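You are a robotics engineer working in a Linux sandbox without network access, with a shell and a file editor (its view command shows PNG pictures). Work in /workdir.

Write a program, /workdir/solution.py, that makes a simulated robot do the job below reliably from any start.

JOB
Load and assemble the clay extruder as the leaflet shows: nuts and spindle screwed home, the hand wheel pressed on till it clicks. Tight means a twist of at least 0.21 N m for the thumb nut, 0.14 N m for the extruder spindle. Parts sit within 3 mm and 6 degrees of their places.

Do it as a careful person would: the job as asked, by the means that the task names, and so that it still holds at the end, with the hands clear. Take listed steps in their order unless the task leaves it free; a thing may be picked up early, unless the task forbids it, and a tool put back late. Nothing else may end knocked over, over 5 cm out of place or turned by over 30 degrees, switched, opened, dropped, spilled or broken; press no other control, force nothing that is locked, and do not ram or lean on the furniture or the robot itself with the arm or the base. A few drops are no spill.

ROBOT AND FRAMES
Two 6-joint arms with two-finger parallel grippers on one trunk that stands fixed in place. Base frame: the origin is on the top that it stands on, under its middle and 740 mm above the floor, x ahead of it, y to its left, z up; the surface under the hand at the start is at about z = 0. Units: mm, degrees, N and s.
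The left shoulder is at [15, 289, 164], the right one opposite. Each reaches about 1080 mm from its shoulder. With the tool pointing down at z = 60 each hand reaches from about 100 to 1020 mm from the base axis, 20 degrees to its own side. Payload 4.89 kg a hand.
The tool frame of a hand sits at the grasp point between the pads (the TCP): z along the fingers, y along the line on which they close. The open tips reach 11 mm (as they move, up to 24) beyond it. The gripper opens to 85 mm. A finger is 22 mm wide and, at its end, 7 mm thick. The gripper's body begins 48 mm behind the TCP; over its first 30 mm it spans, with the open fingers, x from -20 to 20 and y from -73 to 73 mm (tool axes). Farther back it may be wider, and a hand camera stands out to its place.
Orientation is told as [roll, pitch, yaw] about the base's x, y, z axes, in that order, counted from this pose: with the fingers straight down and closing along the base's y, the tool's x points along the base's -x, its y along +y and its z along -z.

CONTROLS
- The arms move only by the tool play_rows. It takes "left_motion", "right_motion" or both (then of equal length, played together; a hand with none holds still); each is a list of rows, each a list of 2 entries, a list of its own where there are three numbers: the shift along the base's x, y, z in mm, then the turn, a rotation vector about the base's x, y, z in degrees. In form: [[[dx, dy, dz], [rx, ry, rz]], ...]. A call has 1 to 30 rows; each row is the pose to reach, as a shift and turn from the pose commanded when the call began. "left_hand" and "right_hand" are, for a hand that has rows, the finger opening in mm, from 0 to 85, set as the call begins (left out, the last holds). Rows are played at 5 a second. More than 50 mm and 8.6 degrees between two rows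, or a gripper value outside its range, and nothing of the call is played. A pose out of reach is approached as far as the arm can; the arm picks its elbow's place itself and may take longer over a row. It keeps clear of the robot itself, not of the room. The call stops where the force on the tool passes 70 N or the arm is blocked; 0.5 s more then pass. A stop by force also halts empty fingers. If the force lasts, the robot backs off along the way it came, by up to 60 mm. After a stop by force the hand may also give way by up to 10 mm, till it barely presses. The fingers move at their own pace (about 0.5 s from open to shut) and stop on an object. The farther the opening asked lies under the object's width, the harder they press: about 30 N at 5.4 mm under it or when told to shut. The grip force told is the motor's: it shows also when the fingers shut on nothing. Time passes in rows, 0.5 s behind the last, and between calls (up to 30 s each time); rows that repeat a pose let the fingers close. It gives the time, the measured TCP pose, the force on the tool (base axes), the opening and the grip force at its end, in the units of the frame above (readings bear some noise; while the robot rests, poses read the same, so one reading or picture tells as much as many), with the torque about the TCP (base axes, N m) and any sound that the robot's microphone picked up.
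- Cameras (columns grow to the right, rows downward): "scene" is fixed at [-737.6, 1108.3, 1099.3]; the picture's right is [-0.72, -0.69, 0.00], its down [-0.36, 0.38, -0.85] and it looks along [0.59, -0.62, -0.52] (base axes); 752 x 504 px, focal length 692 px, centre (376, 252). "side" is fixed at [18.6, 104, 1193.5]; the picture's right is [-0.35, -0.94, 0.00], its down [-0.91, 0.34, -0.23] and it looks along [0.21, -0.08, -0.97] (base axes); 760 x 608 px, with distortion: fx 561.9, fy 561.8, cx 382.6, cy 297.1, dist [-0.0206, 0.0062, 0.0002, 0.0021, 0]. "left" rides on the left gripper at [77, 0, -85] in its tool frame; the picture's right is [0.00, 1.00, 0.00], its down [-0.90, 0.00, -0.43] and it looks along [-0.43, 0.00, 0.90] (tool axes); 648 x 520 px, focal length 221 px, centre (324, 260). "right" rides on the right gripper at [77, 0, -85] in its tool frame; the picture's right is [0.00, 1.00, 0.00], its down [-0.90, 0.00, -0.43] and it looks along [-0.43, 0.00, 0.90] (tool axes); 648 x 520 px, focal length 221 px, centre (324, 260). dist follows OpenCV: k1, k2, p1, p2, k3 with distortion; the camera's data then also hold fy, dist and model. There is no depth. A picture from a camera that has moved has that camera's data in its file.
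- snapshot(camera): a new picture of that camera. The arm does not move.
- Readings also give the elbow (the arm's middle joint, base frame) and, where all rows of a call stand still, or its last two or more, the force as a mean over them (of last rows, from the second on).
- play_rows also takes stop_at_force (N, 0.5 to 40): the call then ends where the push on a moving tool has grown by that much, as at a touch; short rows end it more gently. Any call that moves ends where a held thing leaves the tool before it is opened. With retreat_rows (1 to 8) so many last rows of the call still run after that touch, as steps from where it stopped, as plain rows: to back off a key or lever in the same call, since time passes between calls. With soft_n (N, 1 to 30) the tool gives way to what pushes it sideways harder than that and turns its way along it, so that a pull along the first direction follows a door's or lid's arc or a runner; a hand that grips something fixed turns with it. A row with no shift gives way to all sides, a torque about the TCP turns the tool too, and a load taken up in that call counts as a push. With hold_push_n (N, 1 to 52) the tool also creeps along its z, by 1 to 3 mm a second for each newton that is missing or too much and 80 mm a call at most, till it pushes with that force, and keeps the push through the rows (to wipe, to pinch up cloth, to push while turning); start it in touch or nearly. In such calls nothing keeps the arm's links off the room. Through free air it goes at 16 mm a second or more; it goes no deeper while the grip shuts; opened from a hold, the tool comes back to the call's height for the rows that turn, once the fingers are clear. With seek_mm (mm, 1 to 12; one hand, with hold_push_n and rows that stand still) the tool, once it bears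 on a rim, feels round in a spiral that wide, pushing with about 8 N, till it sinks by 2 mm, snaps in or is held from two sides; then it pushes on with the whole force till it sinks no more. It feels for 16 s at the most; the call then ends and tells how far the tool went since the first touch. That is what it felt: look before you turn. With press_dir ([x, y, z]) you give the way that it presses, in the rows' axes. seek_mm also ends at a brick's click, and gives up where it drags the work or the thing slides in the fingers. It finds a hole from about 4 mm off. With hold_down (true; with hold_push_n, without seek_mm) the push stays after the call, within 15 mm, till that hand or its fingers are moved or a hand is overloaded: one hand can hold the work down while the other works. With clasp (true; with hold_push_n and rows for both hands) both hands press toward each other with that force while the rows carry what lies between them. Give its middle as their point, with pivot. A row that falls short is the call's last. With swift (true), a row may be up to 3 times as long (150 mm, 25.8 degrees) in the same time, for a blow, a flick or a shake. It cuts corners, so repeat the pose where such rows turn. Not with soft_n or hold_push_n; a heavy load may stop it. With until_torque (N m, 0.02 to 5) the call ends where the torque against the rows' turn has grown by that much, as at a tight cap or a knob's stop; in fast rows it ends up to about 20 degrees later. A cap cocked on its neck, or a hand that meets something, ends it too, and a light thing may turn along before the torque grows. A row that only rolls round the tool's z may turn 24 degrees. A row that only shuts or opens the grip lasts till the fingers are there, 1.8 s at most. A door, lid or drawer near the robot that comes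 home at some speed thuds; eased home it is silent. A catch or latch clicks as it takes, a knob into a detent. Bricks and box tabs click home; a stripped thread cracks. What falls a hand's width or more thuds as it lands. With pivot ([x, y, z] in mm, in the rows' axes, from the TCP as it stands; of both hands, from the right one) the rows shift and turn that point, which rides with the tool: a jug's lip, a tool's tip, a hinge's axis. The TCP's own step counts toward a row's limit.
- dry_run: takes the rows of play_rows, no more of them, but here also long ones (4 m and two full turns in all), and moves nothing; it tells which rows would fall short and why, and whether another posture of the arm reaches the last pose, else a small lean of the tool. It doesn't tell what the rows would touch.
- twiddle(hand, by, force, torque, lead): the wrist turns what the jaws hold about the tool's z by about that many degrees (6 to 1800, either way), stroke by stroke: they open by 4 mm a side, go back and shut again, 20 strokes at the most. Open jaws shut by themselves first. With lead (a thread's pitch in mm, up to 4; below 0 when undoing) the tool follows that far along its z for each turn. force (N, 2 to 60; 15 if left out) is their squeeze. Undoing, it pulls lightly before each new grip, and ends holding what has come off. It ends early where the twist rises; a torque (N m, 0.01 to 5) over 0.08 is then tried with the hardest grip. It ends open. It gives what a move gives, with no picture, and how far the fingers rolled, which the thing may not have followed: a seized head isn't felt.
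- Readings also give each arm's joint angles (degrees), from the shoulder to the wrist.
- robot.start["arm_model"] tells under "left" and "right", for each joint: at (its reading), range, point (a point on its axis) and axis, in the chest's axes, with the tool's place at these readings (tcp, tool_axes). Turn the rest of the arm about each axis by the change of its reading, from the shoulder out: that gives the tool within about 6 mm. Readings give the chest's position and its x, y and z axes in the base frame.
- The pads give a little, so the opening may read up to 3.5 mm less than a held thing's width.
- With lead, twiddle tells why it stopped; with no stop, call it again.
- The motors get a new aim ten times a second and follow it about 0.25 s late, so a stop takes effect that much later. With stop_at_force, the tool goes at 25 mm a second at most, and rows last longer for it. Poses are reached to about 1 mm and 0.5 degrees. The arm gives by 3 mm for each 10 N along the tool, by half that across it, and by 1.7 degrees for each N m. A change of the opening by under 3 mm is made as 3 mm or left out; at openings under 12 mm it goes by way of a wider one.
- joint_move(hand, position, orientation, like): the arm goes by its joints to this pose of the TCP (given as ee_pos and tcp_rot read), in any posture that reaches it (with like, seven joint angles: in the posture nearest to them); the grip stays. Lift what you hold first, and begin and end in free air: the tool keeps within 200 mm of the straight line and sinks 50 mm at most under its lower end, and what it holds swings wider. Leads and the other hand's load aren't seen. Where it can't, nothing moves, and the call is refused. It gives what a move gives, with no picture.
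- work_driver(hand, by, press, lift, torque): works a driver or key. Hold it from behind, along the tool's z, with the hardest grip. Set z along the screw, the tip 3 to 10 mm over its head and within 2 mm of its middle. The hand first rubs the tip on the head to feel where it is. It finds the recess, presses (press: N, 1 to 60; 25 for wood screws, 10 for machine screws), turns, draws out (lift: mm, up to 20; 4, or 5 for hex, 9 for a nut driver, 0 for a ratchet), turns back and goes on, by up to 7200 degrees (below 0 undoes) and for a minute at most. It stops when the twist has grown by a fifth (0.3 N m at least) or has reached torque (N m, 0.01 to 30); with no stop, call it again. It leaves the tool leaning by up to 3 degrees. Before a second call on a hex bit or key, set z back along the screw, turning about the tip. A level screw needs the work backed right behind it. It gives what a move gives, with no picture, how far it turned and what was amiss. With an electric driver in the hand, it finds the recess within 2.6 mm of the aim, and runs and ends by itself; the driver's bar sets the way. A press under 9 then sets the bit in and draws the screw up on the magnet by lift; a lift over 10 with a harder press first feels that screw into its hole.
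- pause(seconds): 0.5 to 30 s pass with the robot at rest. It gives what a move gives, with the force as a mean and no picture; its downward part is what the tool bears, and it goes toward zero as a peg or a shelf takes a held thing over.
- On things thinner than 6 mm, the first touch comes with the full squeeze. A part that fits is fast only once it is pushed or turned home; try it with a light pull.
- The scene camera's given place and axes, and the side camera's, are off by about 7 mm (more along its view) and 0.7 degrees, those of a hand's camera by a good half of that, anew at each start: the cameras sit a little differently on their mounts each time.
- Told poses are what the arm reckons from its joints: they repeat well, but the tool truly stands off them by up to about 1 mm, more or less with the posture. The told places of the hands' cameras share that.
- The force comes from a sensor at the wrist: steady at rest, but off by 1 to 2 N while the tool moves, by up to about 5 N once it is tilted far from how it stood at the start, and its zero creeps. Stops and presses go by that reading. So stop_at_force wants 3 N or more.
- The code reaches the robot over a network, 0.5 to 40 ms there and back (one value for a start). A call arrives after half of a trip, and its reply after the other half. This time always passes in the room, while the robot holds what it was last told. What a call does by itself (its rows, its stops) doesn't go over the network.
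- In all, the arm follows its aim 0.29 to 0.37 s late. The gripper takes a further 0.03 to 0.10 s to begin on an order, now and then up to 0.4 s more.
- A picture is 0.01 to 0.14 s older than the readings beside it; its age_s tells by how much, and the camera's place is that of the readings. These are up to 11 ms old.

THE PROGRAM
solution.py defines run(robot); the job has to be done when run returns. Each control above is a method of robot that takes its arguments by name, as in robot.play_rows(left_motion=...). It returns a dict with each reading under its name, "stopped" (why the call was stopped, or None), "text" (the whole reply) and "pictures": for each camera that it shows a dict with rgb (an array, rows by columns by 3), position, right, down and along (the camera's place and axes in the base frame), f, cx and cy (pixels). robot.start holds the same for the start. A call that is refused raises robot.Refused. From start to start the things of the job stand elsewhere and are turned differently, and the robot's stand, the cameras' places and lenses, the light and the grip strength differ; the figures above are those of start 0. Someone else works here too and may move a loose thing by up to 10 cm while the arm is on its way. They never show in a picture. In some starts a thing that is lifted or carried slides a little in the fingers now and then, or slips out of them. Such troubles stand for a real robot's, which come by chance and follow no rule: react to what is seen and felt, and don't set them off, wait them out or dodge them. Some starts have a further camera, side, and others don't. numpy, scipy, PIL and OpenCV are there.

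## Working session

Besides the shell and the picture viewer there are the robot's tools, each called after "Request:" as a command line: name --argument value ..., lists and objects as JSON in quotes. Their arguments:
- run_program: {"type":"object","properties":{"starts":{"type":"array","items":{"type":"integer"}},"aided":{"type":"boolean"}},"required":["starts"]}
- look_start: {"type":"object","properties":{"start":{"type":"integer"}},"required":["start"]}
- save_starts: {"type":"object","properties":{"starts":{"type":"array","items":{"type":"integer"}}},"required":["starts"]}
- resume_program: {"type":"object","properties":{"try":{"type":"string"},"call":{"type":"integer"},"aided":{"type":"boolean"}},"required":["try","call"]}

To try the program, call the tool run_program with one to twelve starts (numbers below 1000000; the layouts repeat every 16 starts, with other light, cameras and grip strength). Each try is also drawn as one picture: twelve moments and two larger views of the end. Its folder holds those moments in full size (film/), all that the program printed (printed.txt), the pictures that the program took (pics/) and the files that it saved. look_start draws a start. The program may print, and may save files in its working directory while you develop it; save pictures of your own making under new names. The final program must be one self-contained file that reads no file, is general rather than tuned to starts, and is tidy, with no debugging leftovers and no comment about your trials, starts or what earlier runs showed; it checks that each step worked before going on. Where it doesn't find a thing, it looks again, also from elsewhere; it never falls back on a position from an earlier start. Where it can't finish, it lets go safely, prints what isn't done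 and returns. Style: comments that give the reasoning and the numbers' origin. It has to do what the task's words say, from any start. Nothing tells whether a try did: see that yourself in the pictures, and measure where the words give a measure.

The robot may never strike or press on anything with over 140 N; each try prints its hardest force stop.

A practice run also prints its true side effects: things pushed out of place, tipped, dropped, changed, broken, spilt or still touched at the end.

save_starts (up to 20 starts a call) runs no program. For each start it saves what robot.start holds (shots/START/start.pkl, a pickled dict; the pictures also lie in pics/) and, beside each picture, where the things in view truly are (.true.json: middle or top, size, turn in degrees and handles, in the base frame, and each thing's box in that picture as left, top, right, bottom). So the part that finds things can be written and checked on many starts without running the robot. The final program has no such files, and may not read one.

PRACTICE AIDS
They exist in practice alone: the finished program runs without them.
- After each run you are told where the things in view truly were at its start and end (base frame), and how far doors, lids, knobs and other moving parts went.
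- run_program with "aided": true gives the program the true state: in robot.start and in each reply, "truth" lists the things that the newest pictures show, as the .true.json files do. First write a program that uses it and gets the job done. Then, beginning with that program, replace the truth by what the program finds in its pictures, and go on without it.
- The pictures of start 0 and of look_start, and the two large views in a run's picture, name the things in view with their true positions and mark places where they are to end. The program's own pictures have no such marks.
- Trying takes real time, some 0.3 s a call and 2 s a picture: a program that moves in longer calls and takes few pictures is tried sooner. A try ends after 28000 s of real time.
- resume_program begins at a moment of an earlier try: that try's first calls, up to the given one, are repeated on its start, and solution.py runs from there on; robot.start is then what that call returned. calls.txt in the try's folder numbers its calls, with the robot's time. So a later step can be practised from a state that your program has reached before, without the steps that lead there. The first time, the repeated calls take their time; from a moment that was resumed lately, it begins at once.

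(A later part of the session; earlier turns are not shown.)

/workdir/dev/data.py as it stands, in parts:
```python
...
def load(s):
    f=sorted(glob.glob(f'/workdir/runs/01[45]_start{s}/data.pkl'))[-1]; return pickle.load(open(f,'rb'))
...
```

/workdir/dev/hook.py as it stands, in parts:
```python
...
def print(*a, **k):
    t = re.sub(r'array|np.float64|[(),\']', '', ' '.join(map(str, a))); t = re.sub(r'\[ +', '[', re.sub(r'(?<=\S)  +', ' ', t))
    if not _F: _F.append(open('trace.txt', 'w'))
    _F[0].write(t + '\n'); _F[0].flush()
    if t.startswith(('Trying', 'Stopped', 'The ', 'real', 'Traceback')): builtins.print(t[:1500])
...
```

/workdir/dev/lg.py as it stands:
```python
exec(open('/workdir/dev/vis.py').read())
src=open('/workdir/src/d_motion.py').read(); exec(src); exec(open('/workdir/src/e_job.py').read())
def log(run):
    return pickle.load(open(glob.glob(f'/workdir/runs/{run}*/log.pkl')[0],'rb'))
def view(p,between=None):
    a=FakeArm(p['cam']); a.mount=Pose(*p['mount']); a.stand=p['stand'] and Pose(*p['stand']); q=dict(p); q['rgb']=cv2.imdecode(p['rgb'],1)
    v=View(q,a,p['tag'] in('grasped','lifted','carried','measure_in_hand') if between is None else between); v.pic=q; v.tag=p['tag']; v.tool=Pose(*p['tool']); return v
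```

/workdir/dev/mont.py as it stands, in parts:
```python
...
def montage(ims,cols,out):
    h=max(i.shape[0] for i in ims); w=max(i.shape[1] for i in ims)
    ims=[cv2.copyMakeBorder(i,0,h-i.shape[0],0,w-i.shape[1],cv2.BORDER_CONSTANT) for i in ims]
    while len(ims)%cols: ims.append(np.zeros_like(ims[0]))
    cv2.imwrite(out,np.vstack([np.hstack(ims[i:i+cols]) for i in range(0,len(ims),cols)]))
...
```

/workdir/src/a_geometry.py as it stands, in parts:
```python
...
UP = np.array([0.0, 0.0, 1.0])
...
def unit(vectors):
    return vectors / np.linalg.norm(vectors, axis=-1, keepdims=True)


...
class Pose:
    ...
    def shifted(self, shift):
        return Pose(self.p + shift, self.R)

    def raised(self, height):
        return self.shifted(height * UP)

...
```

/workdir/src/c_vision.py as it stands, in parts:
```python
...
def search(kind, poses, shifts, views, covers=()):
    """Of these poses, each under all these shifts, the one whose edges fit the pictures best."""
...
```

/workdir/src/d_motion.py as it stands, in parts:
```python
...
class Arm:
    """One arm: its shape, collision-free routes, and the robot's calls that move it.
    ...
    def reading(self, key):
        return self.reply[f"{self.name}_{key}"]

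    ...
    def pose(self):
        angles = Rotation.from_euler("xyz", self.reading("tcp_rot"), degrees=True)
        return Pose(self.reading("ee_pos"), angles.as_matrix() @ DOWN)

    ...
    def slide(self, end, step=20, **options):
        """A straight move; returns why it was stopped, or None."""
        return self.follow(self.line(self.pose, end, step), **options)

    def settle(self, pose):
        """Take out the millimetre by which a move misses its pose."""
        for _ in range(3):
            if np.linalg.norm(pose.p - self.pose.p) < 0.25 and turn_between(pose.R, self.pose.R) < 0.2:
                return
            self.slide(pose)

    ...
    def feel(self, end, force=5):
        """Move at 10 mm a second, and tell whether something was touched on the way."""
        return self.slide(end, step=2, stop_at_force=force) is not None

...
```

View /workdir/start0/pics/000_scene.png

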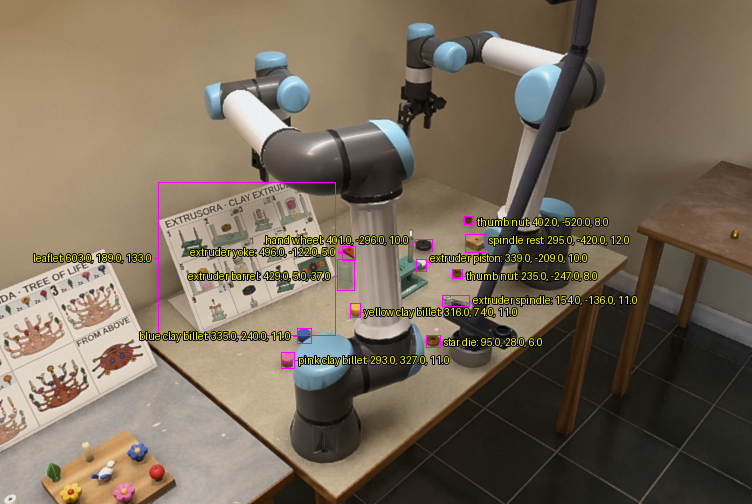

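```bash
cd /workdir && cat runs/017_start17/trace.txt | cut -c1-230 | head -120; cat runs/017_start17/printed.txt
```

```text
 129 l star d grasped [134.9 109. 28.1] lean 0 op 34.6 26.9 err [-0.2 -0.8 -0. ] tilt 0 0
 131 l star d lifted lean 0 op 34.6 26.5 err [0.6 -0.8 -0.1] tilt 0 0
 136 l star d carried lean 1 op 34.6 26.3 err [-0.1 -0.7 0.6] tilt 0 0
 142 l star d felt [0.5 -1.1 1.8] F [0.4 -3.0 -1.6] True
   stop 143 it sank and bears again or is held from two sides; the commanded pose is now the measured one
 143 l star d sought [0.6 -2.7 -0.3] F [0.8 0.3 1.0] [[0.3 -1.5 -0.4]]
 154 l star d inspected [0.1 -1. -0. -0.1 -0. 0.7] [-0.1 -2. 69. ] 0
 171 r barrel grasped [369.5 -100. 69.6] lean 0 op 44.8 26.9 err [0.4 0.2 -0. ] tilt 0 0
 173 r barrel lifted lean 0 op 44.8 27.0 err [-0. 0.2 -0.1] tilt 0 0
 178 r barrel carried lean 0 op 44.8 26.8 err [-0. -0.3 -0.1] tilt 0 0
 184 r barrel felt [0.3 -0.2 -0.1] F [-1.1 0.5 3.2] False
 195 r barrel inspected [-0.2 0.7 -0.1 -0. 0.1 -0. ] [0.5 -0.5 103. ] 0
 212 l pink b grasped [187.7 276.8 35.1] lean 20 op 32.9 19.9 err [0.4 0.6 0.2] tilt 0 0
 214 l pink b lifted lean 20 op 32.9 20.7 err [0.8 1.2 0.8] tilt 0 0
 219 l pink b carried lean 20 op 32.9 19.7 err [0.5 0.6 0.6] tilt 0 0
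 244 r pink b grasped [418.8 0.2 34.2] lean 0 op 32.9 21.4 err [0.2 -0.2 0. ] tilt 0 0
 246 r pink b lifted lean 0 op 32.9 21.1 err [-0.2 -0.3 -0.1] tilt 0 0
 251 r pink b carried lean 0 op 32.9 21.4 err [0. 0.3 0.3] tilt 0 0
 257 r pink b felt [-0.1 -0.4 -0.8] F [0.1 0.6 -0.9] False
 267 r pink b inspected [0.1 1.5 -0.2 1. -0.5 0. ] [0.5 -0.5 86. ] 0
 280 r yellow grasped [285.3 -169.4 35.3] lean 0 op 32.9 22.8 err [0.5 1. -0. ] tilt 0 0
 282 r yellow lifted lean 0 op 32.9 22.8 err [0.6 -0.1 -0.6] tilt 0 0
 287 r yellow carried lean 0 op 32.9 23.0 err [0.8 0.5 -0.2] tilt 0 0
 293 r yellow felt [0. -0. -2.2] F [0.0 0.5 0.0] False
 303 r yellow inspected [-0.8 0.8 -0.5 0.6 0.1 -0. ] [-0.5 -0.5 108. ] 0
 316 r piston grasped [276.6 -288.3 34.7] lean 20 op 34.6 20.4 err [0.5 -0.2 -0.3] tilt 0 0
 318 r piston lifted lean 20 op 34.6 21.2 err [0.3 -0.4 0.1] tilt 0 0
 322 r piston carried lean 20 op 34.6 20.6 err [0.2 -0.1 0.7] tilt 0 0
 343 r piston grasped [339.2 -238.9 33.8] lean 0 op 34.6 21.1 err [0.2 -0.7 -0.5] tilt 0 0
 345 r piston lifted lean 0 op 34.6 21.1 err [0. -0.6 -0.4] tilt 0 0
 350 r piston carried lean 1 op 34.6 20.9 err [-0.2 -0.5 -0.3] tilt 0 0
 356 r piston felt [-0.2 0.3 -1.7] F [0.3 0.1 0.0] False
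 366 r piston inspected [-0.5 -0.2 -0. 0. 0.3 0. ] [-0.5 -0.5 129. ] 0
 379 r yoke grasped [453.4 -179.3 26. ] lean 0 op 30.1 31.2 err [-1.3 0.1 0. ] tilt 0 0
 381 r yoke lifted lean 0 op 30.1 30.9 err [-1.2 -0.1 0.3] tilt 0 0
 386 r yoke carried lean 0 op 30.1 31.0 err [-1.7 -0.1 -0.4] tilt 0 0
 392 r yoke felt [-0.2 0.3 28.1] F [0.4 0.5 0.2] True
   stop 393 it sank and bears again or is held from two sides; the commanded pose is now the measured one
 393 r yoke sought [-0.4 -2.2 9.6] F [0.2 0.0 -0.2] [[-0.2 -2.2 -18.5]]
 403 r yoke inspected [-0.4 0.1 -0.5 -0.2 -0.2 -0.3] [0.5 -1.5 145. ] 0
 417 r thumb grasped [153.4 2.2 30. ] lean 0 op 27.6 21.0 err [-1. -0.3 0. ] tilt 0 0
 419 r thumb lifted lean 0 op 27.6 21.3 err [-1.3 -0.1 0.5] tilt 0 0
 424 r thumb carried lean 0 op 27.6 21.3 err [-0.9 -0.2 0. ] tilt 1 0
 430 r thumb felt [0.1 0.7 9.3] F [0.7 0.4 0.4] True
   stop 431 it sank and bears again or is held from two sides; the commanded pose is now the measured one
 431 r thumb sought [0. -1.9 -1.8] F [1.2 0.4 1.2] [[-0.4 -2.3 -10.9]]
 441 r thumb inspected [0.2 -0.4 7. -0.3 -0.3 -0. ] [0.5 -51.5 166. ] 0
 450 r thumb twiddled [0.6 -1.2 -4.3] F [0.9 0.5 0.1] None
 451 r thumb twiddled [0.7 -1.1 -7.9] F [0.7 0.5 0.1] None
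 452 r thumb twiddled [0.2 -1.4 -8.7] F [0.4 0.6 0.2] the twist at the wrist rose to the torque asked for
 462 r thumb inspected [0.2 -0.1 -0.7 -0.1 -0.3 0. ] [0.5 -51.5 158. ] 0
 481 r thumb grasped [90. -52.5 28.2] lean 35 op 28.0 27.4 err [1.1 -0.4 -0.8] tilt 1 0
 483 r thumb lifted lean 35 op 28.0 27.3 err [0.5 0.4 -1. ] tilt 1 0
 488 r thumb carried lean 35 op 28.0 27.0 err [0.6 -0.4 -0.8] tilt 1 0
 510 r thumb grasped [380.2 -199.3 29.8] lean 0 op 28.0 26.8 err [-0.1 -0.4 -0. ] tilt 1 0
 512 r thumb lifted lean 0 op 28.0 26.7 err [-0.4 -0.1 0.1] tilt 1 0
 517 r thumb carried lean 1 op 28.0 26.7 err [-0.1 0.1 -0.4] tilt 1 0
 523 r thumb felt [-0.1 0.1 9.5] F [0.5 1.1 0.2] True
   stop 524 it sank and bears again or is held from two sides; the commanded pose is now the measured one
 524 r thumb sought [0.4 -1.5 -1.2] F [0.8 1.3 0.6] [[0.4 -2.0 -10.5]]
 534 r thumb inspected [0.2 -0. 7.3 1.1 0.7 0. ] [0.5 -51.5 158. ] 0
 543 r thumb twiddled [0.3 -2. -3.6] F [0.5 0.5 0.5] None
 544 r thumb twiddled [0.8 -1.1 -6.8] F [0.6 0.6 0.4] None
 545 r thumb twiddled [0.4 -1.5 -7.8] F [0.7 0.2 0.6] the twist at the wrist rose to the torque asked for
 555 r thumb inspected [0.1 0. -0.2 1.5 0.5 0. ] [0.5 48.5 158. ] 0
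 574 r spindl grasped [6.2 -218.8 30.6] lean 20 op 25.5 26.8 err [1.2 0.6 -0. ] tilt 80 81
 576 r spindl lifted lean 20 op 25.5 26.4 err [0.5 0.1 -0.3] tilt 80 81
 580 r spindl carried lean 20 op 25.5 26.7 err [0.9 0.3 0.2] tilt 80 81
 599 r spindl grasped [382.9 -197. 29.4] lean 34 op 25.5 26.8 err [-0. 0.4 -0.5] tilt 80 81
 601 r spindl lifted lean 34 op 25.5 27.1 err [-0.3 -0.4 -0.5] tilt 80 81
 606 r spindl carried lean 47 op 25.5 27.6 err [-0.7 -0. -0.2] tilt 1 0
 612 r spindl felt [0.9 -1.3 -0.1] F [0.0 1.0 0.1] True
 613 r spindl sought [1.2 -2. -0.8] F [-1.7 3.1 3.2] [[0.6 -0.9 -0.7]]
 624 r spindl inspected [-0.1 -0.3 9.4 0.8 -0.3 0. ] [0.5 -1.5 185. ] 0
 633 r spindl twiddled [0.2 -1.8 -6.6] F [0.5 0.8 1.1] None
 634 r spindl twiddled [-0.3 -2.1 -9.6] F [0.4 0.6 1.2] the twist at the wrist rose to the torque asked for
 644 r spindl inspected [-0.1 -0.3 0.4 0.3 0.3 0. ] [0.5 -1.5 175. ] 0
 658 r hand w grasped [191.7 -457.4 26.7] lean 35 op 49.3 20.4 err [-1.4 -0.2 -1. ] tilt 1 0
 660 r hand w lifted lean 35 op 49.3 20.6 err [-0.8 0.1 -0.3] tilt 1 0
 664 r hand w carried lean 35 op 49.3 20.1 err [-1.3 -0.1 -0.9] tilt 1 0
 686 r hand w grasped [381.1 -197.2 25.5] lean 1 op 50.0 27.0 err [-0.3 0.6 -0. ] tilt 2 0
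 688 r hand w lifted lean 0 op 50.0 26.9 err [-0.7 0.7 -0.9] tilt 2 0
 693 r hand w carried lean 0 op 50.0 26.3 err [-0.6 0.7 -0.5] tilt 2 0
 699 r hand w felt [0.6 -0.7 9.9] F [0.5 0.9 2.3] True
   stop 700 it sank and bears again or is held from two sides; the commanded pose is now the measured one
 700 r hand w sought [0.2 -1.8 0.3] F [0.3 0.8 3.9] [[-0.4 -1.1 -9.5]]
 711 r hand w inspected [0.1 -0.5 0.9 -1.9 -0.4 -1. ] [0.5 -1.5 210. ] 0
   heard snap call 718
 718 r hand w pressed [-0.6 -0.1 -0.7] F [-5.2 -4.9 33.8] snap
 727 r hand w inspected [0.1 -0.7 -0.1 -2.3 -1. -1. ] [0.5 -1.5 209. ] 0
The extruder is loaded and assembled.
real 595
The extruder is loaded and assembled.
real 595
```

```bash
cd /workdir && for s in 29 31; do echo == $s; tail -32 runs/017_start$s/trace.txt | cut -c1-200; done; echo; grep -h "err" runs/017_start{16,19,27,29,31}/trace.txt | awk '{print}' | grep -E "carried|lifted" | python -c "
import sys,re
for l in sys.stdin:
    m=re.search(r'err \[(.*?)\]',l); v=list(map(float,m.group(1).split()))
    if max(map(abs,v))>1.8: print(l.strip())
"
```

```text
== 29
 533 r spindl twiddled [-0.8 1.7 -8.6] F [-0.5 -0.1 0.1] the twist at the wrist rose to the torque asked for
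 543 r spindl inspected [-0.8 1.1 1.3 -0.2 0.4 0. ] [-0.6 2.2 175. ] 0
 562 r hand w grasped [54.6 -174.5 26.1] lean 20 op 49.7 16.7 err [-1.2 -0.1 -0.4] tilt 0 0
 564 r hand w lifted lean 20 op 49.7 16.0 err [-0.7 -0.5 -0.4] tilt 0 0
   stop 567 the held thing left the tool; the commanded pose is now the measured one
Trying again: the right hand was stopped on its way: stopped in row 9 right hand: the held thing left the tool; the commanded pose is now the measured one.
 567 r hand w trouble
 578 r hand w inspected None [-140.6 -225.8 10. ] 180
 696 r hand w grasped [173.5 -214. 26.7] lean 20 op 50.0 16.3 err [-1.4 -0.4 -0.5] tilt 180 0
 698 r hand w lifted lean 20 op 50.0 16.1 err [-1.3 -0.6 -1. ] tilt 180 0
 702 r hand w carried lean 20 op 50.0 16.5 err [-1. -0.2 -1. ] tilt 180 0
 724 r hand w grasped [360. -182. 25.1] lean 0 op 49.7 17.0 err [-1.9 -0.8 -0. ] tilt 180 0
 726 r hand w lifted lean 0 op 49.7 16.8 err [-2.3 -0.5 0.5] tilt 180 0
 731 r hand w carried lean 1 op 49.1 15.1 err [-2. -0.4 0.4] tilt 180 0
 737 r hand w felt [-0.2 -0.5 11. ] F [-1.1 0.3 0.6] True
   stop 738 it sank and bears again or is held from two sides; the commanded pose is now the measured one
 738 r hand w sought [-1.2 0.7 -1.3] F [-0.5 0.1 1.8] [[-1.0 1.1 -12.2]]
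 749 r hand w inspected [0.3 1.3 -1.3 0.9 -0.7 1.6] [0.4 2.2 209. ] 180
 756 r hand w pressed [0.3 0.5 1.1] F [-3.9 -1.2 33.6] None
 765 r hand w inspected [-0.2 0.9 -1.7 -0. 0.1 0.8] [0.4 2.2 209. ] 180
 772 r hand w pressed [0.2 0.1 1.9] F [-5.7 -5.1 33.9] None
 781 r hand w inspected [-0.3 1.1 -2. 0.3 -0. 4. ] [0.4 2.2 209. ] 180
 788 r hand w pressed [0.3 0.4 1.9] F [-5.8 -5.1 36.3] None
 797 r hand w inspected [-1. 1. -0.9 -0.3 1.3 1.4] [0.4 2.2 209. ] 180
 804 r hand w pressed [0.4 0.2 0.7] F [-6.7 -6.2 35.7] None
 814 r hand w inspected [-1. 1.2 -1.3 0.3 1.1 1. ] [0.4 2.2 209. ] 180
 821 r hand w pressed [0.1 0. 1.3] F [-5.8 -5.4 35.6] None
 831 r hand w inspected [0.2 1.6 -1.2 0.9 -0.7 0.6] [0.4 2.2 209. ] 180
 838 r hand w pressed [0.9 -0.1 1.2] F [-6.2 -5.7 36.1] None
 848 r hand w inspected [0.2 1.3 -0.9 0.1 -0.6 1.1] [0.4 2.2 209. ] 180
Stopped: the hand wheel doesnt go home. Not done: hand wheel.
real 645
== 31
 515 r thumb twiddled [-0.5 -0.8 -5.6] F [0.0 0.4 0.3] the twist at the wrist rose to the torque asked for
 525 r thumb inspected [-0.2 0.1 0.6 0.8 0.2 -0. ] [-0.4 49.2 158. ] 0
 538 r spindl grasped [351.2 -105. 29.6] lean 34 op 25.6 21.0 err [5.2 0.1 0.6] tilt 90 81
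 540 r spindl lifted lean 34 op 25.6 21.5 err [4.5 0.8 1. ] tilt 90 81
 545 r spindl carried lean 47 op 25.6 21.7 err [5.6 0.3 1.4] tilt 9 0
 551 r spindl felt [0.4 0.3 5.3] F [-1.0 -0.1 0.8] True
   stop 552 it sank and bears again or is held from two sides; the commanded pose is now the measured one
 552 r spindl sought [-12.3 2.2 -31.6] F [-2.0 0.1 1.2] [[-12.3 1.8 -36.8]]
 563 r spindl inspected None [-81.4 4.2 11. ] 80
Trying again: no hand can take the spindle where it is.
 624 r spindl trouble
 634 r spindl inspected None [-81.4 4.2 11. ] 80
Trying again: the spindle isnt where it was seen.
 697 l spindl trouble
 710 l spindl inspected None [-82.1 4.1 11. ] 80
Trying again: no hand can take the spindle where it is.
 771 l spindl trouble
 781 l spindl inspected None [-82.1 4.1 11. ] 80
Trying again: no hand can take the spindle where it is.
 842 l spindl trouble
 852 l spindl inspected None [-82.1 4.1 11. ] 80
Trying again: no hand can take the spindle where it is.
 913 l spindl trouble
 923 l spindl inspected [-6.2 1.4 11.2 -0.5 1.7 -0. ] [-82.1 4.1 11. ] 80
Trying again: the fingers didnt get the spindle.
 948 l spindl trouble
 959 l spindl inspected None [-82.1 4.1 11. ] 80
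Trying again: no hand can take the spindle where it is.
1020 l spindl trouble
1030 l spindl inspected None [-82.1 4.1 11. ] 80
Stopped: the spindle doesnt go home. Not done: spindle hand wheel.
real 770

832 r spindl lifted lean 0 op 25.6 21.6 err [2.6 0.4 -0.8] tilt 80 81
837 r spindl carried lean 0 op 25.6 21.6 err [3.2 -0.2 -0.7] tilt 80 81
472 r thumb carried lean 1 op 28.0 34.2 err [-2.2 -0.2 -0.6] tilt 0 0
726 r hand w lifted lean 0 op 49.7 16.8 err [-2.3 -0.5 0.5] tilt 180 0
731 r hand w carried lean 1 op 49.1 15.1 err [-2. -0.4 0.4] tilt 180 0
540 r spindl lifted lean 34 op 25.6 21.5 err [4.5 0.8 1. ] tilt 90 81
545 r spindl carried lean 47 op 25.6 21.7 err [5.6 0.3 1.4] tilt 9 0
```

```bash
cd /workdir && cat dev/data.py dev/t_find.py dev/mont.py; python - <<'E'
import json,glob
for s in range(16):
    T={}
    for f in glob.glob(f'shots/{s}/pics/*.true.json')+glob.glob(f'shots/{s}/*.true.json'):
        d=json.load(open(f))
        for t in (d if isinstance(d,list) else d.get('things',d)):
            T[(t['name'],round(t['centre'][0]/20),round(t['centre'][1]/20))]=t
    print(s,' '.join(f"{k[0].replace('extruder ','')[:5]}({t['centre'][0]:.0f},{t['centre'][1]:.0f})" for k,t in sorted(T.items()) if not k[0].startswith(('blue','ribb','leaf','spindle r'))))
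E
```

```text
import sys,pickle,glob,cv2,numpy as np
sys.path.insert(0,'/workdir/dev')
from mont import montage,bgr,up
def load(s):
    f=sorted(glob.glob(f'/workdir/runs/01[45]_start{s}/data.pkl'))[-1]; return pickle.load(open(f,'rb'))
def starts(): return sorted(int(f.split('start')[1].split('/')[0]) for f in glob.glob('/workdir/runs/01[45]_start*/data.pkl'))
exec(open('/workdir/dev/vis.py').read())
import sys
ORDER=[PINK,BLUE,YOKE,REST,RIBBON,DIE,YELLOW,NUT,NUT,WHEEL,PISTON,BARREL,SPINDLE]
for s in starts()[int(sys.argv[1])::2]:
    T,arms,V=calibrated(s); t0=time.time()
    V=[v for v in V if v.tag in('survey','stand')]
    st=arms['left'].stand; mounts={h:a.mount for h,a in arms.items()}
    for a in arms.values(): a.mount=Pose()
    V0=[v for v in V if v.tag=='survey']; p=find(STAND,top_view(V0,MAST+ARM_FEET),V0,MAST+ARM_FEET,[]); print('stand',p and (p.p-st.p,round(yaw(p),1)),round(find.q,2),end=' ')
    for h,a in arms.items(): a.mount=mounts[h]
    cov=MAST+ARM_FEET+[x.placed(true_leaflet(T)) for x in LEAFLET.solids]+[x.placed(arms['left'].stand) for x in FRAME]
    top=top_view(V,cov); others=[]; out=[]
    for K in ORDER:
        p=find(K,top,V,cov,others)
        if p is None: out.append(f'**{K.name} NONE**'); continue
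        others+=[x.placed(p) for x in K.solids]
        c=p.out_of(np.array([0,0,-15.5])) if K is SPINDLE else p.p
        e=min(np.hypot(*(c-T[k]['centre'])[:2]) for k in KINDS if KINDS[k] is K)
        out.append(f"{'**'+K.name[:4] if e>3 else ''}{e:.1f}")
    print(s,' '.join(out),round(time.time()-t0))
import sys,pickle,cv2,numpy as np
def montage(ims,cols,out):
    h=max(i.shape[0] for i in ims); w=max(i.shape[1] for i in ims)
    ims=[cv2.copyMakeBorder(i,0,h-i.shape[0],0,w-i.shape[1],cv2.BORDER_CONSTANT) for i in ims]
    while len(ims)%cols: ims.append(np.zeros_like(ims[0]))
    cv2.imwrite(out,np.vstack([np.hstack(ims[i:i+cols]) for i in range(0,len(ims),cols)]))
def bgr(p): return np.ascontiguousarray(p['rgb'][...,::-1])
def up(im,k): return cv2.resize(im,None,fx=k,fy=k,interpolation=cv2.INTER_CUBIC)
if __name__=='__main__':
    # mont.py run ids cols [x0,y0,x1,y1,scale]
    P=pickle.load(open(sys.argv[1]+'/pics.pkl','rb'))
    ids=eval('list('+sys.argv[2]+')'); cols=int(sys.argv[3])
    ims=[]
    for i in ids:
        im=bgr(P[i])
        if len(sys.argv)>4:
            x0,y0,x1,y1,k=eval(sys.argv[4]); im=up(im[y0:y1,x0:x1],k)
        im=im.copy(); cv2.putText(im,f"{i} {P[i].get('tag','')}",(3,14),0,0.5,(0,255,255),1)
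        ims.append(im)
    montage(ims,cols,sys.argv[5] if len(sys.argv)>5 else '/workdir/tmp/a.png')
0 barre(429,5) pisto(339,-209) spind(154,-136) yoke(496,-122) hand (401,-296) pink (293,327) star (95,28) thumb(235,-247) thumb(402,-520) yello(316,74)
1 barre(370,-101) pisto(275,-290) spind(-3,-233) yoke(454,-181) hand (188,-457) pink (185,275) star (135,109) thumb(86,-50) thumb(154,1) yello(286,-171)
2 barre(142,205) pisto(203,71) spind(483,-265) yoke(344,-229) hand (486,-79) pink (241,166) star (109,-1) thumb(222,-1) thumb(256,-122) yello(430,23)
3 barre(31,144) pisto(95,13) spind(106,-196) yoke(379,-112) hand (263,-256) pink (196,208) star (305,232) thumb(195,-111) thumb(353,-414) yello(326,70)
4 barre(191,-7) pisto(482,-163) spind(175,-185) yoke(367,-250) hand (214,-484) pink (141,293) star (320,134) thumb(243,-104) thumb(440,-108) yello(421,-45)
5 barre(289,207) pisto(130,53) spind(303,-126) yoke(461,-206) hand (143,-167) pink (368,-2) star (94,-61) thumb(234,-101) thumb(439,64) yello(149,218)
6 barre(307,300) pisto(242,221) spind(211,-150) yoke(352,-136) hand (484,-38) pink (106,111) star (398,174) thumb(161,45) thumb(226,146) yello(389,268)
7 barre(349,209) pisto(559,-206) spind(188,-234) yoke(493,-56) hand (208,-80) pink (166,200) star (129,34) thumb(209,-3) thumb(207,84) yello(382,-140)
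8 barre(395,171) pisto(277,-141) spind(196,-134) yoke(403,-182) hand (402,-59) pink (379,82) star (116,228) thumb(172,125) thumb(291,-237) yello(132,3)
9 barre(429,126) pisto(220,90) spind(384,-274) yoke(158,16) hand (328,-37) pink (148,124) star (431,27) thumb(116,-117) thumb(406,-76) yello(414,384)
10 barre(158,351) pisto(249,-184) spind(503,-171) yoke(366,-285) hand (356,-139) pink (319,156) star (184,-117) thumb(253,-67) thumb(290,-258) yello(389,222)
11 barre(-7,156) pisto(181,144) spind(241,-210) yoke(408,-40) hand (190,-116) pink (70,104) star (178,396) thumb(245,-412) thumb(401,-339) yello(250,214)
12 barre(308,321) pisto(317,-308) spind(224,-298) yoke(287,-27) hand (203,58) pink (226,130) star (412,265) thumb(271,-137) thumb(449,-80) yello(450,103)
13 barre(385,148) pisto(145,-85) spind(528,-156) yoke(283,-207) hand (55,-173) pink (168,234) star (187,70) thumb(186,-7) thumb(431,-256) yello(274,171)
14 barre(379,68) pisto(397,-298) spind(269,-168) yoke(489,-36) hand (185,-44) pink (281,349) star (202,62) thumb(323,-250) thumb(353,-185) yello(134,197)
15 barre(247,97) pisto(227,-273) spind(328,-110) yoke(525,-175) hand (427,-80) pink (282,183) star (59,75) thumb(264,-157) thumb(338,-178) yello(390,-14)
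```

```bash
cd /workdir && for f in runs/01[67]*/trace.txt; do echo $f; grep -B1 -E "spindl (sought|felt)" $f | grep -v '^--' | cut -c1-150; done; grep -h -E "sought" runs/01[67]*/trace.txt | grep -v spindl | cut -c6-120 | sort -k2,2 | head -60; tail -5 runs/017_start31/calls.txt | cut -c1-300; grep -E "^ *(551|552)\b" runs/017_start31/calls.txt | cut -c1-400
```

```text
runs/017_start16/trace.txt
 865 r spindl carried lean 46 op 25.6 22.1 err [-1. -1.3 -0.6] tilt 1 1
 871 r spindl felt [-0.3 0.6 -1.1] F [12.5 12.7 -5.2] True
 872 r spindl sought [0.3 0.2 -4.1] F [4.0 3.3 8.2] [[0.6 -0.4 -2.8]]
runs/017_start17/trace.txt
 606 r spindl carried lean 47 op 25.5 27.6 err [-0.7 -0. -0.2] tilt 1 0
 612 r spindl felt [0.9 -1.3 -0.1] F [0.0 1.0 0.1] True
 613 r spindl sought [1.2 -2. -0.8] F [-1.7 3.1 3.2] [[0.6 -0.9 -0.7]]
runs/017_start19/trace.txt
 650 l spindl carried lean 47 op 25.6 34.6 err [0.7 0.3 -0.3] tilt 1 0
 656 l spindl felt [0.3 -0.4 0.3] F [0.9 -2.0 0.8] True
   stop 657 it sank and bears again or is held from two sides; the commanded pose is now the measured one
 657 l spindl sought [0.4 -0.4 0.3] F [0.4 1.1 0.9] [[0.1 -0.1 0.0]]
runs/017_start27/trace.txt
runs/017_start29/trace.txt
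 505 r spindl carried lean 48 op 25.7 16.5 err [1.4 -0.6 -0.1] tilt 4 0
 511 r spindl felt [-1. 1.1 1.9] F [-1.6 1.6 -0.4] True
   stop 512 it sank and bears again or is held from two sides; the commanded pose is now the measured one
 512 r spindl sought [-1.1 1.2 1.7] F [-1.7 -2.1 1.0] [[-0.1 0.1 -0.2]]
runs/017_start31/trace.txt
 545 r spindl carried lean 47 op 25.6 21.7 err [5.6 0.3 1.4] tilt 9 0
 551 r spindl felt [0.4 0.3 5.3] F [-1.0 -0.1 0.8] True
   stop 552 it sank and bears again or is held from two sides; the commanded pose is now the measured one
 552 r spindl sought [-12.3 2.2 -31.6] F [-2.0 0.1 1.2] [[-12.3 1.8 -36.8]]
r hand w sought [-1. -0.8 -0.4] F [2.2 2.5 1.6] [[-0.7 -0.8 -0.2]]
r hand w sought [-1.2 0.7 -1.3] F [-0.5 0.1 1.8] [[-1.0 1.1 -12.2]]
r hand w sought [0.2 -1.8 0.3] F [0.3 0.8 3.9] [[-0.4 -1.1 -9.5]]
l star d sought [0.6 -2.7 -0.3] F [0.8 0.3 1.0] [[0.3 -1.5 -0.4]]
l star d sought [1.3 1. -1.6] F [0.2 -1.9 0.7] [[0.7 1.0 -1.4]]
r star d sought [-1.2 -0.9 -0.7] F [0.7 1.3 0.5] [[-1.4 -0.5 -1.9]]
r thumb sought [-0.3 -1.3 -0.8] F [0.6 -0.1 0.9] [[-0.7 -1.2 -9.4]]
r thumb sought [-0.3 -1.8 -1.9] F [0.5 0.3 1.1] [[-0.1 -2.2 -10.9]]
r thumb sought [-0.7 0.5 -2.8] F [-1.3 0.8 0.8] [[-0.2 -0.4 -1.9]]
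r thumb sought [-0.9 -0.7 -0.6] F [0.4 0.5 0.8] [[-0.6 -0.3 -9.1]]
r thumb sought [0. -1.9 -1.8] F [1.2 0.4 1.2] [[-0.4 -2.3 -10.9]]
r thumb sought [0.4 -1.5 -1.2] F [0.8 1.3 0.6] [[0.4 -2.0 -10.5]]
r thumb sought [0.8 -0. -3.3] F [-0.9 0.4 0.6] [[0.6 0.3 -2.3]]
r yoke sought [-0.3 0. -1.2] F [0.6 0.0 1.1] [[-0.6 -0.2 -1.0]]
r yoke sought [-0.4 -2.2 9.6] F [0.2 0.0 -0.2] [[-0.2 -2.2 -18.5]]
r yoke sought [-0.9 -0.7 0.1] F [0.5 0.2 0.9] [[-1.2 -1.1 -10.0]]
r yoke sought [0.5 -0. -0.1] F [0.6 0.2 0.6] [[0.6 -0.6 -9.9]]
1030 1610.7 s snapshot
1031 1610.8 s dry_run
1032 1611.6 s play_rows
1033 1617.7 s play_rows
1034 1618.5 s play_rows
551 997.6 s play_rows
552 1017.5 s play_rows
```

```bash
cd /workdir && cat > dev/t_look.py <<'E'
exec(open('/workdir/dev/lg.py').read())
L=log('017_start29'); ims=[]
for p in L:
    if p['tag']=='locate':
        im=cv2.imdecode(p['rgb'],1)[...,::-1]
        ims.append(up(np.ascontiguousarray(im[170:290,264:384]),2.5))
montage(ims[-15:],5,'tmp/a.png'); print(len(ims))
E
python dev/t_look.py
```

```text
13
```

View /workdir/tmp/a.png

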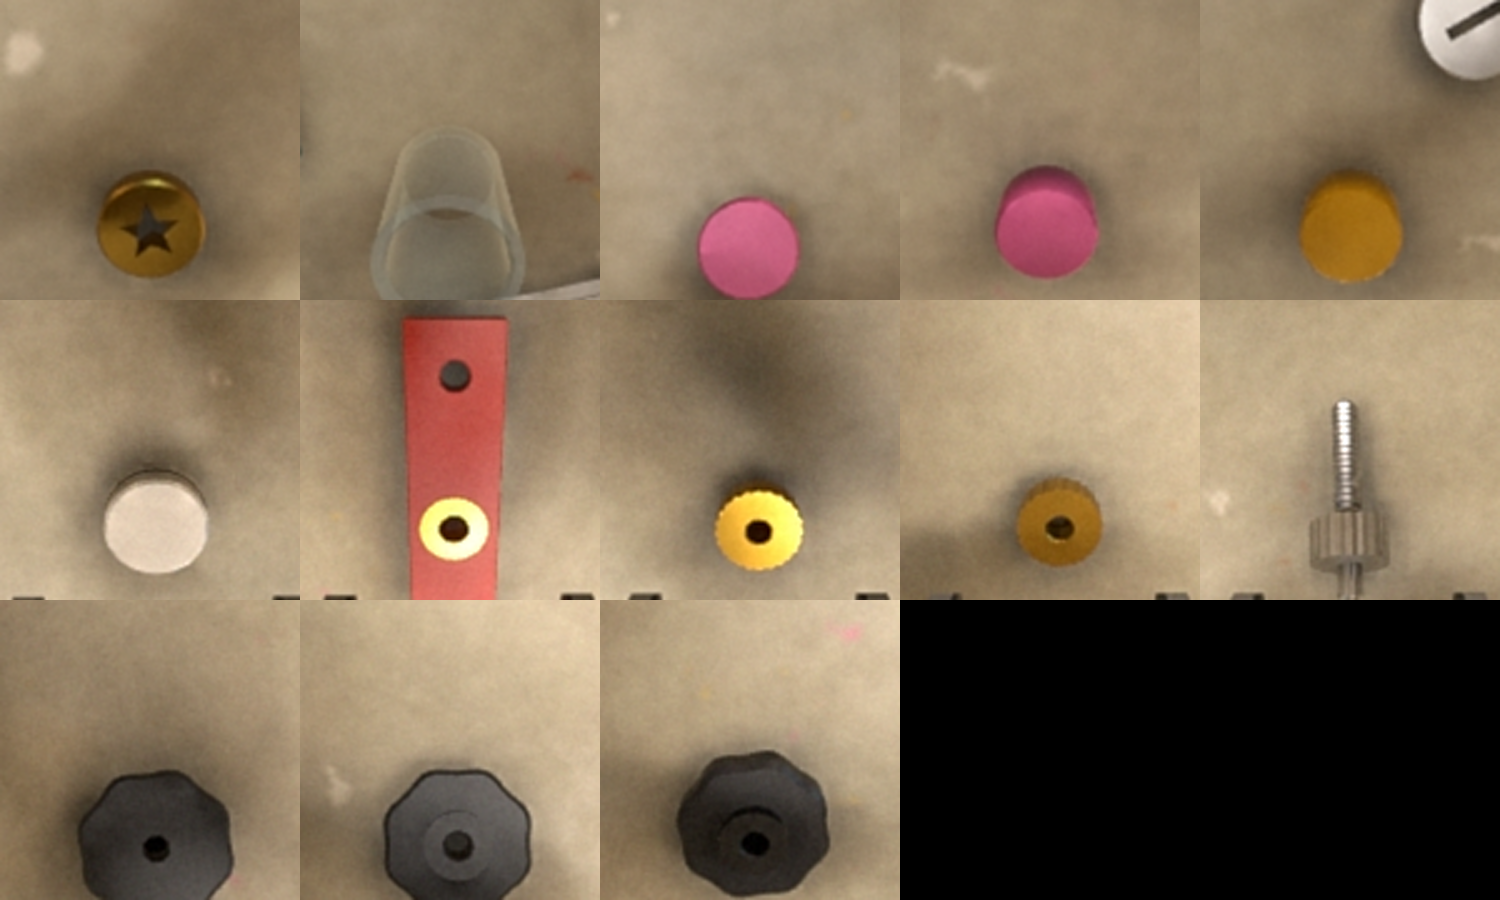

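```bash
cd /workdir && for p in "017_start16 872" "017_start17 613" "017_start19 657" "017_start29 512" "017_start31 552" "017_start17 700" "017_start17 143" "017_start17 431"; do set -- $p; echo $p $(grep -E "^ *($(($2-1))|$2|$(($2+1))) " runs/$1/calls.txt | awk '{print $2}'); done; grep -E "spindl" runs/016_start18/trace.txt runs/017_start16/trace.txt | cut -c1-170; grep -n "hand w" runs/017_start19/trace.txt runs/017_start16/trace.txt| cut -c1-170
```

```text
017_start16 872 1271.6 1288.8 1290.7
017_start17 613 1068.6 1085.8 1087.7
017_start19 657 1042.6 1046.2 1047.7
017_start29 512 956.1 961.6 963.1
017_start31 552 997.6 1017.5 1018.9
017_start17 700 1290.4 1294.4 1295.8
017_start17 143 188.4 193.4 194.8
017_start17 431 537.2 541.0 542.5
runs/017_start16/trace.txt: 830 r spindl grasped [170. -130.8 30. ] lean 0 op 25.6 22.6 err [3.4 0.2 -0.4] tilt 80 81
runs/017_start16/trace.txt: 832 r spindl lifted lean 0 op 25.6 21.6 err [2.6 0.4 -0.8] tilt 80 81
runs/017_start16/trace.txt: 837 r spindl carried lean 0 op 25.6 21.6 err [3.2 -0.2 -0.7] tilt 80 81
runs/017_start16/trace.txt: 858 r spindl grasped [480.8 -180.9 29.8] lean 34 op 25.6 21.6 err [-0.6 -1.3 -1. ] tilt 80 81
runs/017_start16/trace.txt: 860 r spindl lifted lean 34 op 25.6 21.9 err [-0.4 -0.7 -0.8] tilt 80 81
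runs/017_start16/trace.txt: 865 r spindl carried lean 46 op 25.6 22.1 err [-1. -1.3 -0.6] tilt 1 1
runs/017_start16/trace.txt: 871 r spindl felt [-0.3 0.6 -1.1] F [12.5 12.7 -5.2] True
runs/017_start16/trace.txt: 872 r spindl sought [0.3 0.2 -4.1] F [4.0 3.3 8.2] [[0.6 -0.4 -2.8]]
runs/017_start16/trace.txt: 883 r spindl inspected [-0.5 -0.2 10.4 -0. 0.2 0. ] [0.9 -0. 185. ] 0
runs/017_start16/trace.txt: 892 r spindl twiddled [0.2 -0.2 -6.7] F [1.9 1.1 0.5] None
runs/017_start16/trace.txt: 893 r spindl twiddled [-0. 0.4 -9. ] F [1.3 0.6 0.4] the twist at the wrist rose to the torque asked for
runs/017_start16/trace.txt: 903 r spindl inspected [-0.6 0.1 0.3 -0. 0.1 0. ] [0.9 -0. 175. ] 0
runs/017_start19/trace.txt:74: 705 r hand w grasped [261.2 -255.6 26.6] lean 20 op 50.0 26.1 err [-1.5 0. -0.5] tilt 1 0
runs/017_start19/trace.txt:75: 707 r hand w lifted lean 20 op 50.0 27.0 err [-1.7 -0.2 -0.7] tilt 1 0
runs/017_start19/trace.txt:76: 711 r hand w carried lean 19 op 50.0 25.7 err [-0.7 -0.5 -0.3] tilt 1 0
runs/017_start19/trace.txt:77: 733 r hand w grasped [360.1 -178.2 25. ] lean 0 op 50.0 34.6 err [-1.7 0.2 0. ] tilt 2 0
runs/017_start19/trace.txt:78: 735 r hand w lifted lean 0 op 50.0 34.5 err [-1. 0.3 -0.5] tilt 2 0
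runs/017_start19/trace.txt:79: 740 r hand w carried lean 0 op 50.0 34.5 err [-1.1 0.4 -0.5] tilt 2 0
runs/017_start19/trace.txt:80: 746 r hand w felt [0.4 -1. 0.5] F [0.6 0.8 1.9] True
runs/017_start19/trace.txt:81: 757 r hand w inspected [0.2 -0. 1. -0.4 -0.1 0.2] [1. -0.4 210. ] 0
runs/017_start19/trace.txt:83: 764 r hand w pressed [0.4 0.3 -0.8] F [-4.7 -2.2 34.4] snap
runs/017_start19/trace.txt:84: 773 r hand w inspected [0. 0.2 -0.7 -0.2 1.5 0. ] [1. -0.4 209. ] 0
runs/017_start16/trace.txt:98: 916 r hand w grasped [399.5 -295.7 25.4] lean 0 op 49.6 21.8 err [-1.3 -0.1 0. ] tilt 1 0
runs/017_start16/trace.txt:99: 918 r hand w lifted lean 0 op 49.6 21.1 err [-1. -0.3 0.1] tilt 0 0
runs/017_start16/trace.txt:100: 923 r hand w carried lean 0 op 49.6 21.0 err [-1.2 -0.6 -0.4] tilt 1 0
runs/017_start16/trace.txt:101: 929 r hand w felt [-0.3 -0.1 8.8] F [1.6 0.7 -0.2] True
runs/017_start16/trace.txt:103: 930 r hand w sought [-1. -0.8 -0.4] F [2.2 2.5 1.6] [[-0.7 -0.8 -0.2]]
runs/017_start16/trace.txt:104: 941 r hand w inspected [-0.7 -0.5 0.9 -1.1 -0.3 3.3] [-0.1 -0. 210. ] 0
runs/017_start16/trace.txt:106: 948 r hand w pressed [0.3 0.6 -0.6] F [-4.0 -0.7 33.3] snap
runs/017_start16/trace.txt:107: 957 r hand w inspected [-0.5 -0.2 -0.5 -1.7 -0.3 2.4] [0.9 -0. 209. ] 0grep: runs/016_start18/trace.txt: No such file or directory
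```

```bash
cd /workdir && cp solution.py tmp/sol_017.py && cat src/a_geometry.py src/b_things.py src/c_vision.py src/c_vision2.py src/d_motion.py > solution.py && cat >> solution.py <<'E'

np.set_printoptions(precision=1, suppress=True)
def run(robot):
    arm = Arm(robot, "right"); top = arm.pose
    y = unit(top.R[:, 1] * (1, 1, 0)); x = np.cross(y, UP)
    for dx, dy in [(0,0),(0,5),(4,0),(-4,0),(0,-3),(2,0),(-2,0),(-7,0)]:
        t = top.shifted(dx * x + dy * y); arm.slide(t, step=5); arm.settle(t)
        arm.feel(t.raised(-16)); here = arm.pose
        out = [f"off {dx},{dy} touch {here.p - t.p} F{np.array(arm.reading('ft_force'))}"]
        for way in (y, -y):
            hit = arm.feel(here.shifted(4 * way), force=5)
            out.append(f"| {hit} {(arm.pose.p - here.p) @ y:.1f} dz {(arm.pose.p - here.p)[2]:.1f} F{np.array(arm.reading('ft_force'))}")
            arm.slide(here)
        print(*out, arm.reading('opening'))
        arm.slide(arm.pose.raised(top.p[2] - arm.pose.p[2]), step=3, stop_at_force=10)
E
```

```text
(no output)
```

Request:
resume_program --try "017_start17" --call 611 --aided true

```text
start 17: the program ran to its end; ended at 1154 s after 77 calls; force stops 0; side effects: press spindle is still touched; picture: runs/018_start17/film.png
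truly, at the start (base frame, mm): star die middle [135.0, 109.0, 6.0], turned 43.0 degrees; extruder barrel middle [370.0, -101.0, 37.0], turned 169.0 degrees; pink clay billet middle [185.0, 275.0, 11.0], turned 106.0 degrees; yellow clay billet middle [286.0, -171.0, 11.0], turned -37.0 degrees; extruder piston middle [275.0, -290.0, 10.0], turned -117.0 degrees; extruder yoke middle [454.0, -181.0, 5.0], turned -67.0 degrees; thumb nut middle [86.0, -50.0, 8.0], turned 162.0 degrees; thumb nut middle [154.0, 1.0, 8.0], turned -163.0 degrees; extruder spindle middle [-3.0, -233.0, 11.0], turned -157.0 degrees; hand wheel middle [188.0, -457.0, 10.0], turned 94.0 degrees; leaflet middle [470.0, 302.0, 133.0], turned -106.0 degrees; blue clay billet middle [285.0, 290.0, 11.0], turned -90.0 degrees
truly, at the end (base frame, mm): star die middle [265.0, -34.0, 69.0], turned -17.0 degrees; extruder barrel middle [265.0, -34.0, 103.0], turned -160.0 degrees; pink clay billet middle [265.0, -34.0, 86.0], turned 5.0 degrees; yellow clay billet middle [265.0, -34.0, 108.0], turned 29.0 degrees; extruder piston middle [264.0, -34.0, 129.0], turned -25.0 degrees; extruder yoke middle [265.0, -35.0, 145.0], turned 90.0 degrees; thumb nut middle [265.0, 15.0, 158.0], turned 113.0 degrees; thumb nut middle [265.0, -85.0, 158.0], turned 1.0 degrees; extruder spindle middle [258.0, -40.0, 196.0], turned -145.0 degrees; leaflet middle [470.0, 302.0, 133.0], turned -106.0 degrees; ribbon die middle [185.0, 185.0, 6.0], turned -90.0 degrees; blue clay billet middle [285.0, 290.0, 11.0], turned -90.0 degrees; spindle rest middle [245.0, -370.0, 12.0], turned -90.0 degrees
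off 0,0 touch [  0.7  -1.2 -11.3] F[-0.2  0.  -0.6] | True 0.1 dz 0.0 F[0.3 1.2 0. ] | True -0.1 dz 0.0 F[-0.9  1.3  0.6] 25.5
off 0,5 touch [ 0.   0.4 -9.8] F[0.  1.2 0.9] | False 4.0 dz 0.0 F[0.6 1.1 0. ] | False -4.5 dz -0.1 F[-0.7  1.7  0.3] 25.5
off 4,0 touch [ 0.3 -0.2 -9.8] F[-0.5  2.3  1. ] | False 3.9 dz -0.2 F[0.1 0.9 0.4] | False -4.1 dz -0.2 F[-0.5  2.1  0.3] 25.5
off -4,0 touch [-0.2 -0.2 -9.9] F[0.  1.8 0.5] | False 3.3 dz 0.0 F[0.4 1.2 0.5] | False -3.5 dz 0.0 F[-0.1  2.4  0.2] 25.5
off 0,-3 touch [ -1.1   0.7 -10.9] F[-4.4  2.1  0.4] | True 0.1 dz 0.0 F[0.4 1.4 0.4] | True 0.0 dz 0.0 F[-1.2  2.1  0.1] 25.2
off 2,0 touch [  0.6  -1.3 -10.5] F[-0.7 -3.2  1. ] | True -0.1 dz -0.1 F[0.1 0.9 1. ] | True -0.2 dz 0.0 F[-1.1  1.9  0.6] 25.2
off -2,0 touch [-0.2 -0.1 -9.3] F[-0.1  1.7  1.1] | False 3.4 dz 0.1 F[-0.2  1.1  1.4] | False -4.2 dz -0.2 F[-0.8  2.1  0.6] 25.2
off -7,0 touch [ 0.6  0.1 -9.3] F[0.2 1.6 1.2] | False 4.0 dz -0.1 F[0.3 0.8 0.9] | False -4.4 dz -0.3 F[-0.6  1.4  0.5] 25.2
```

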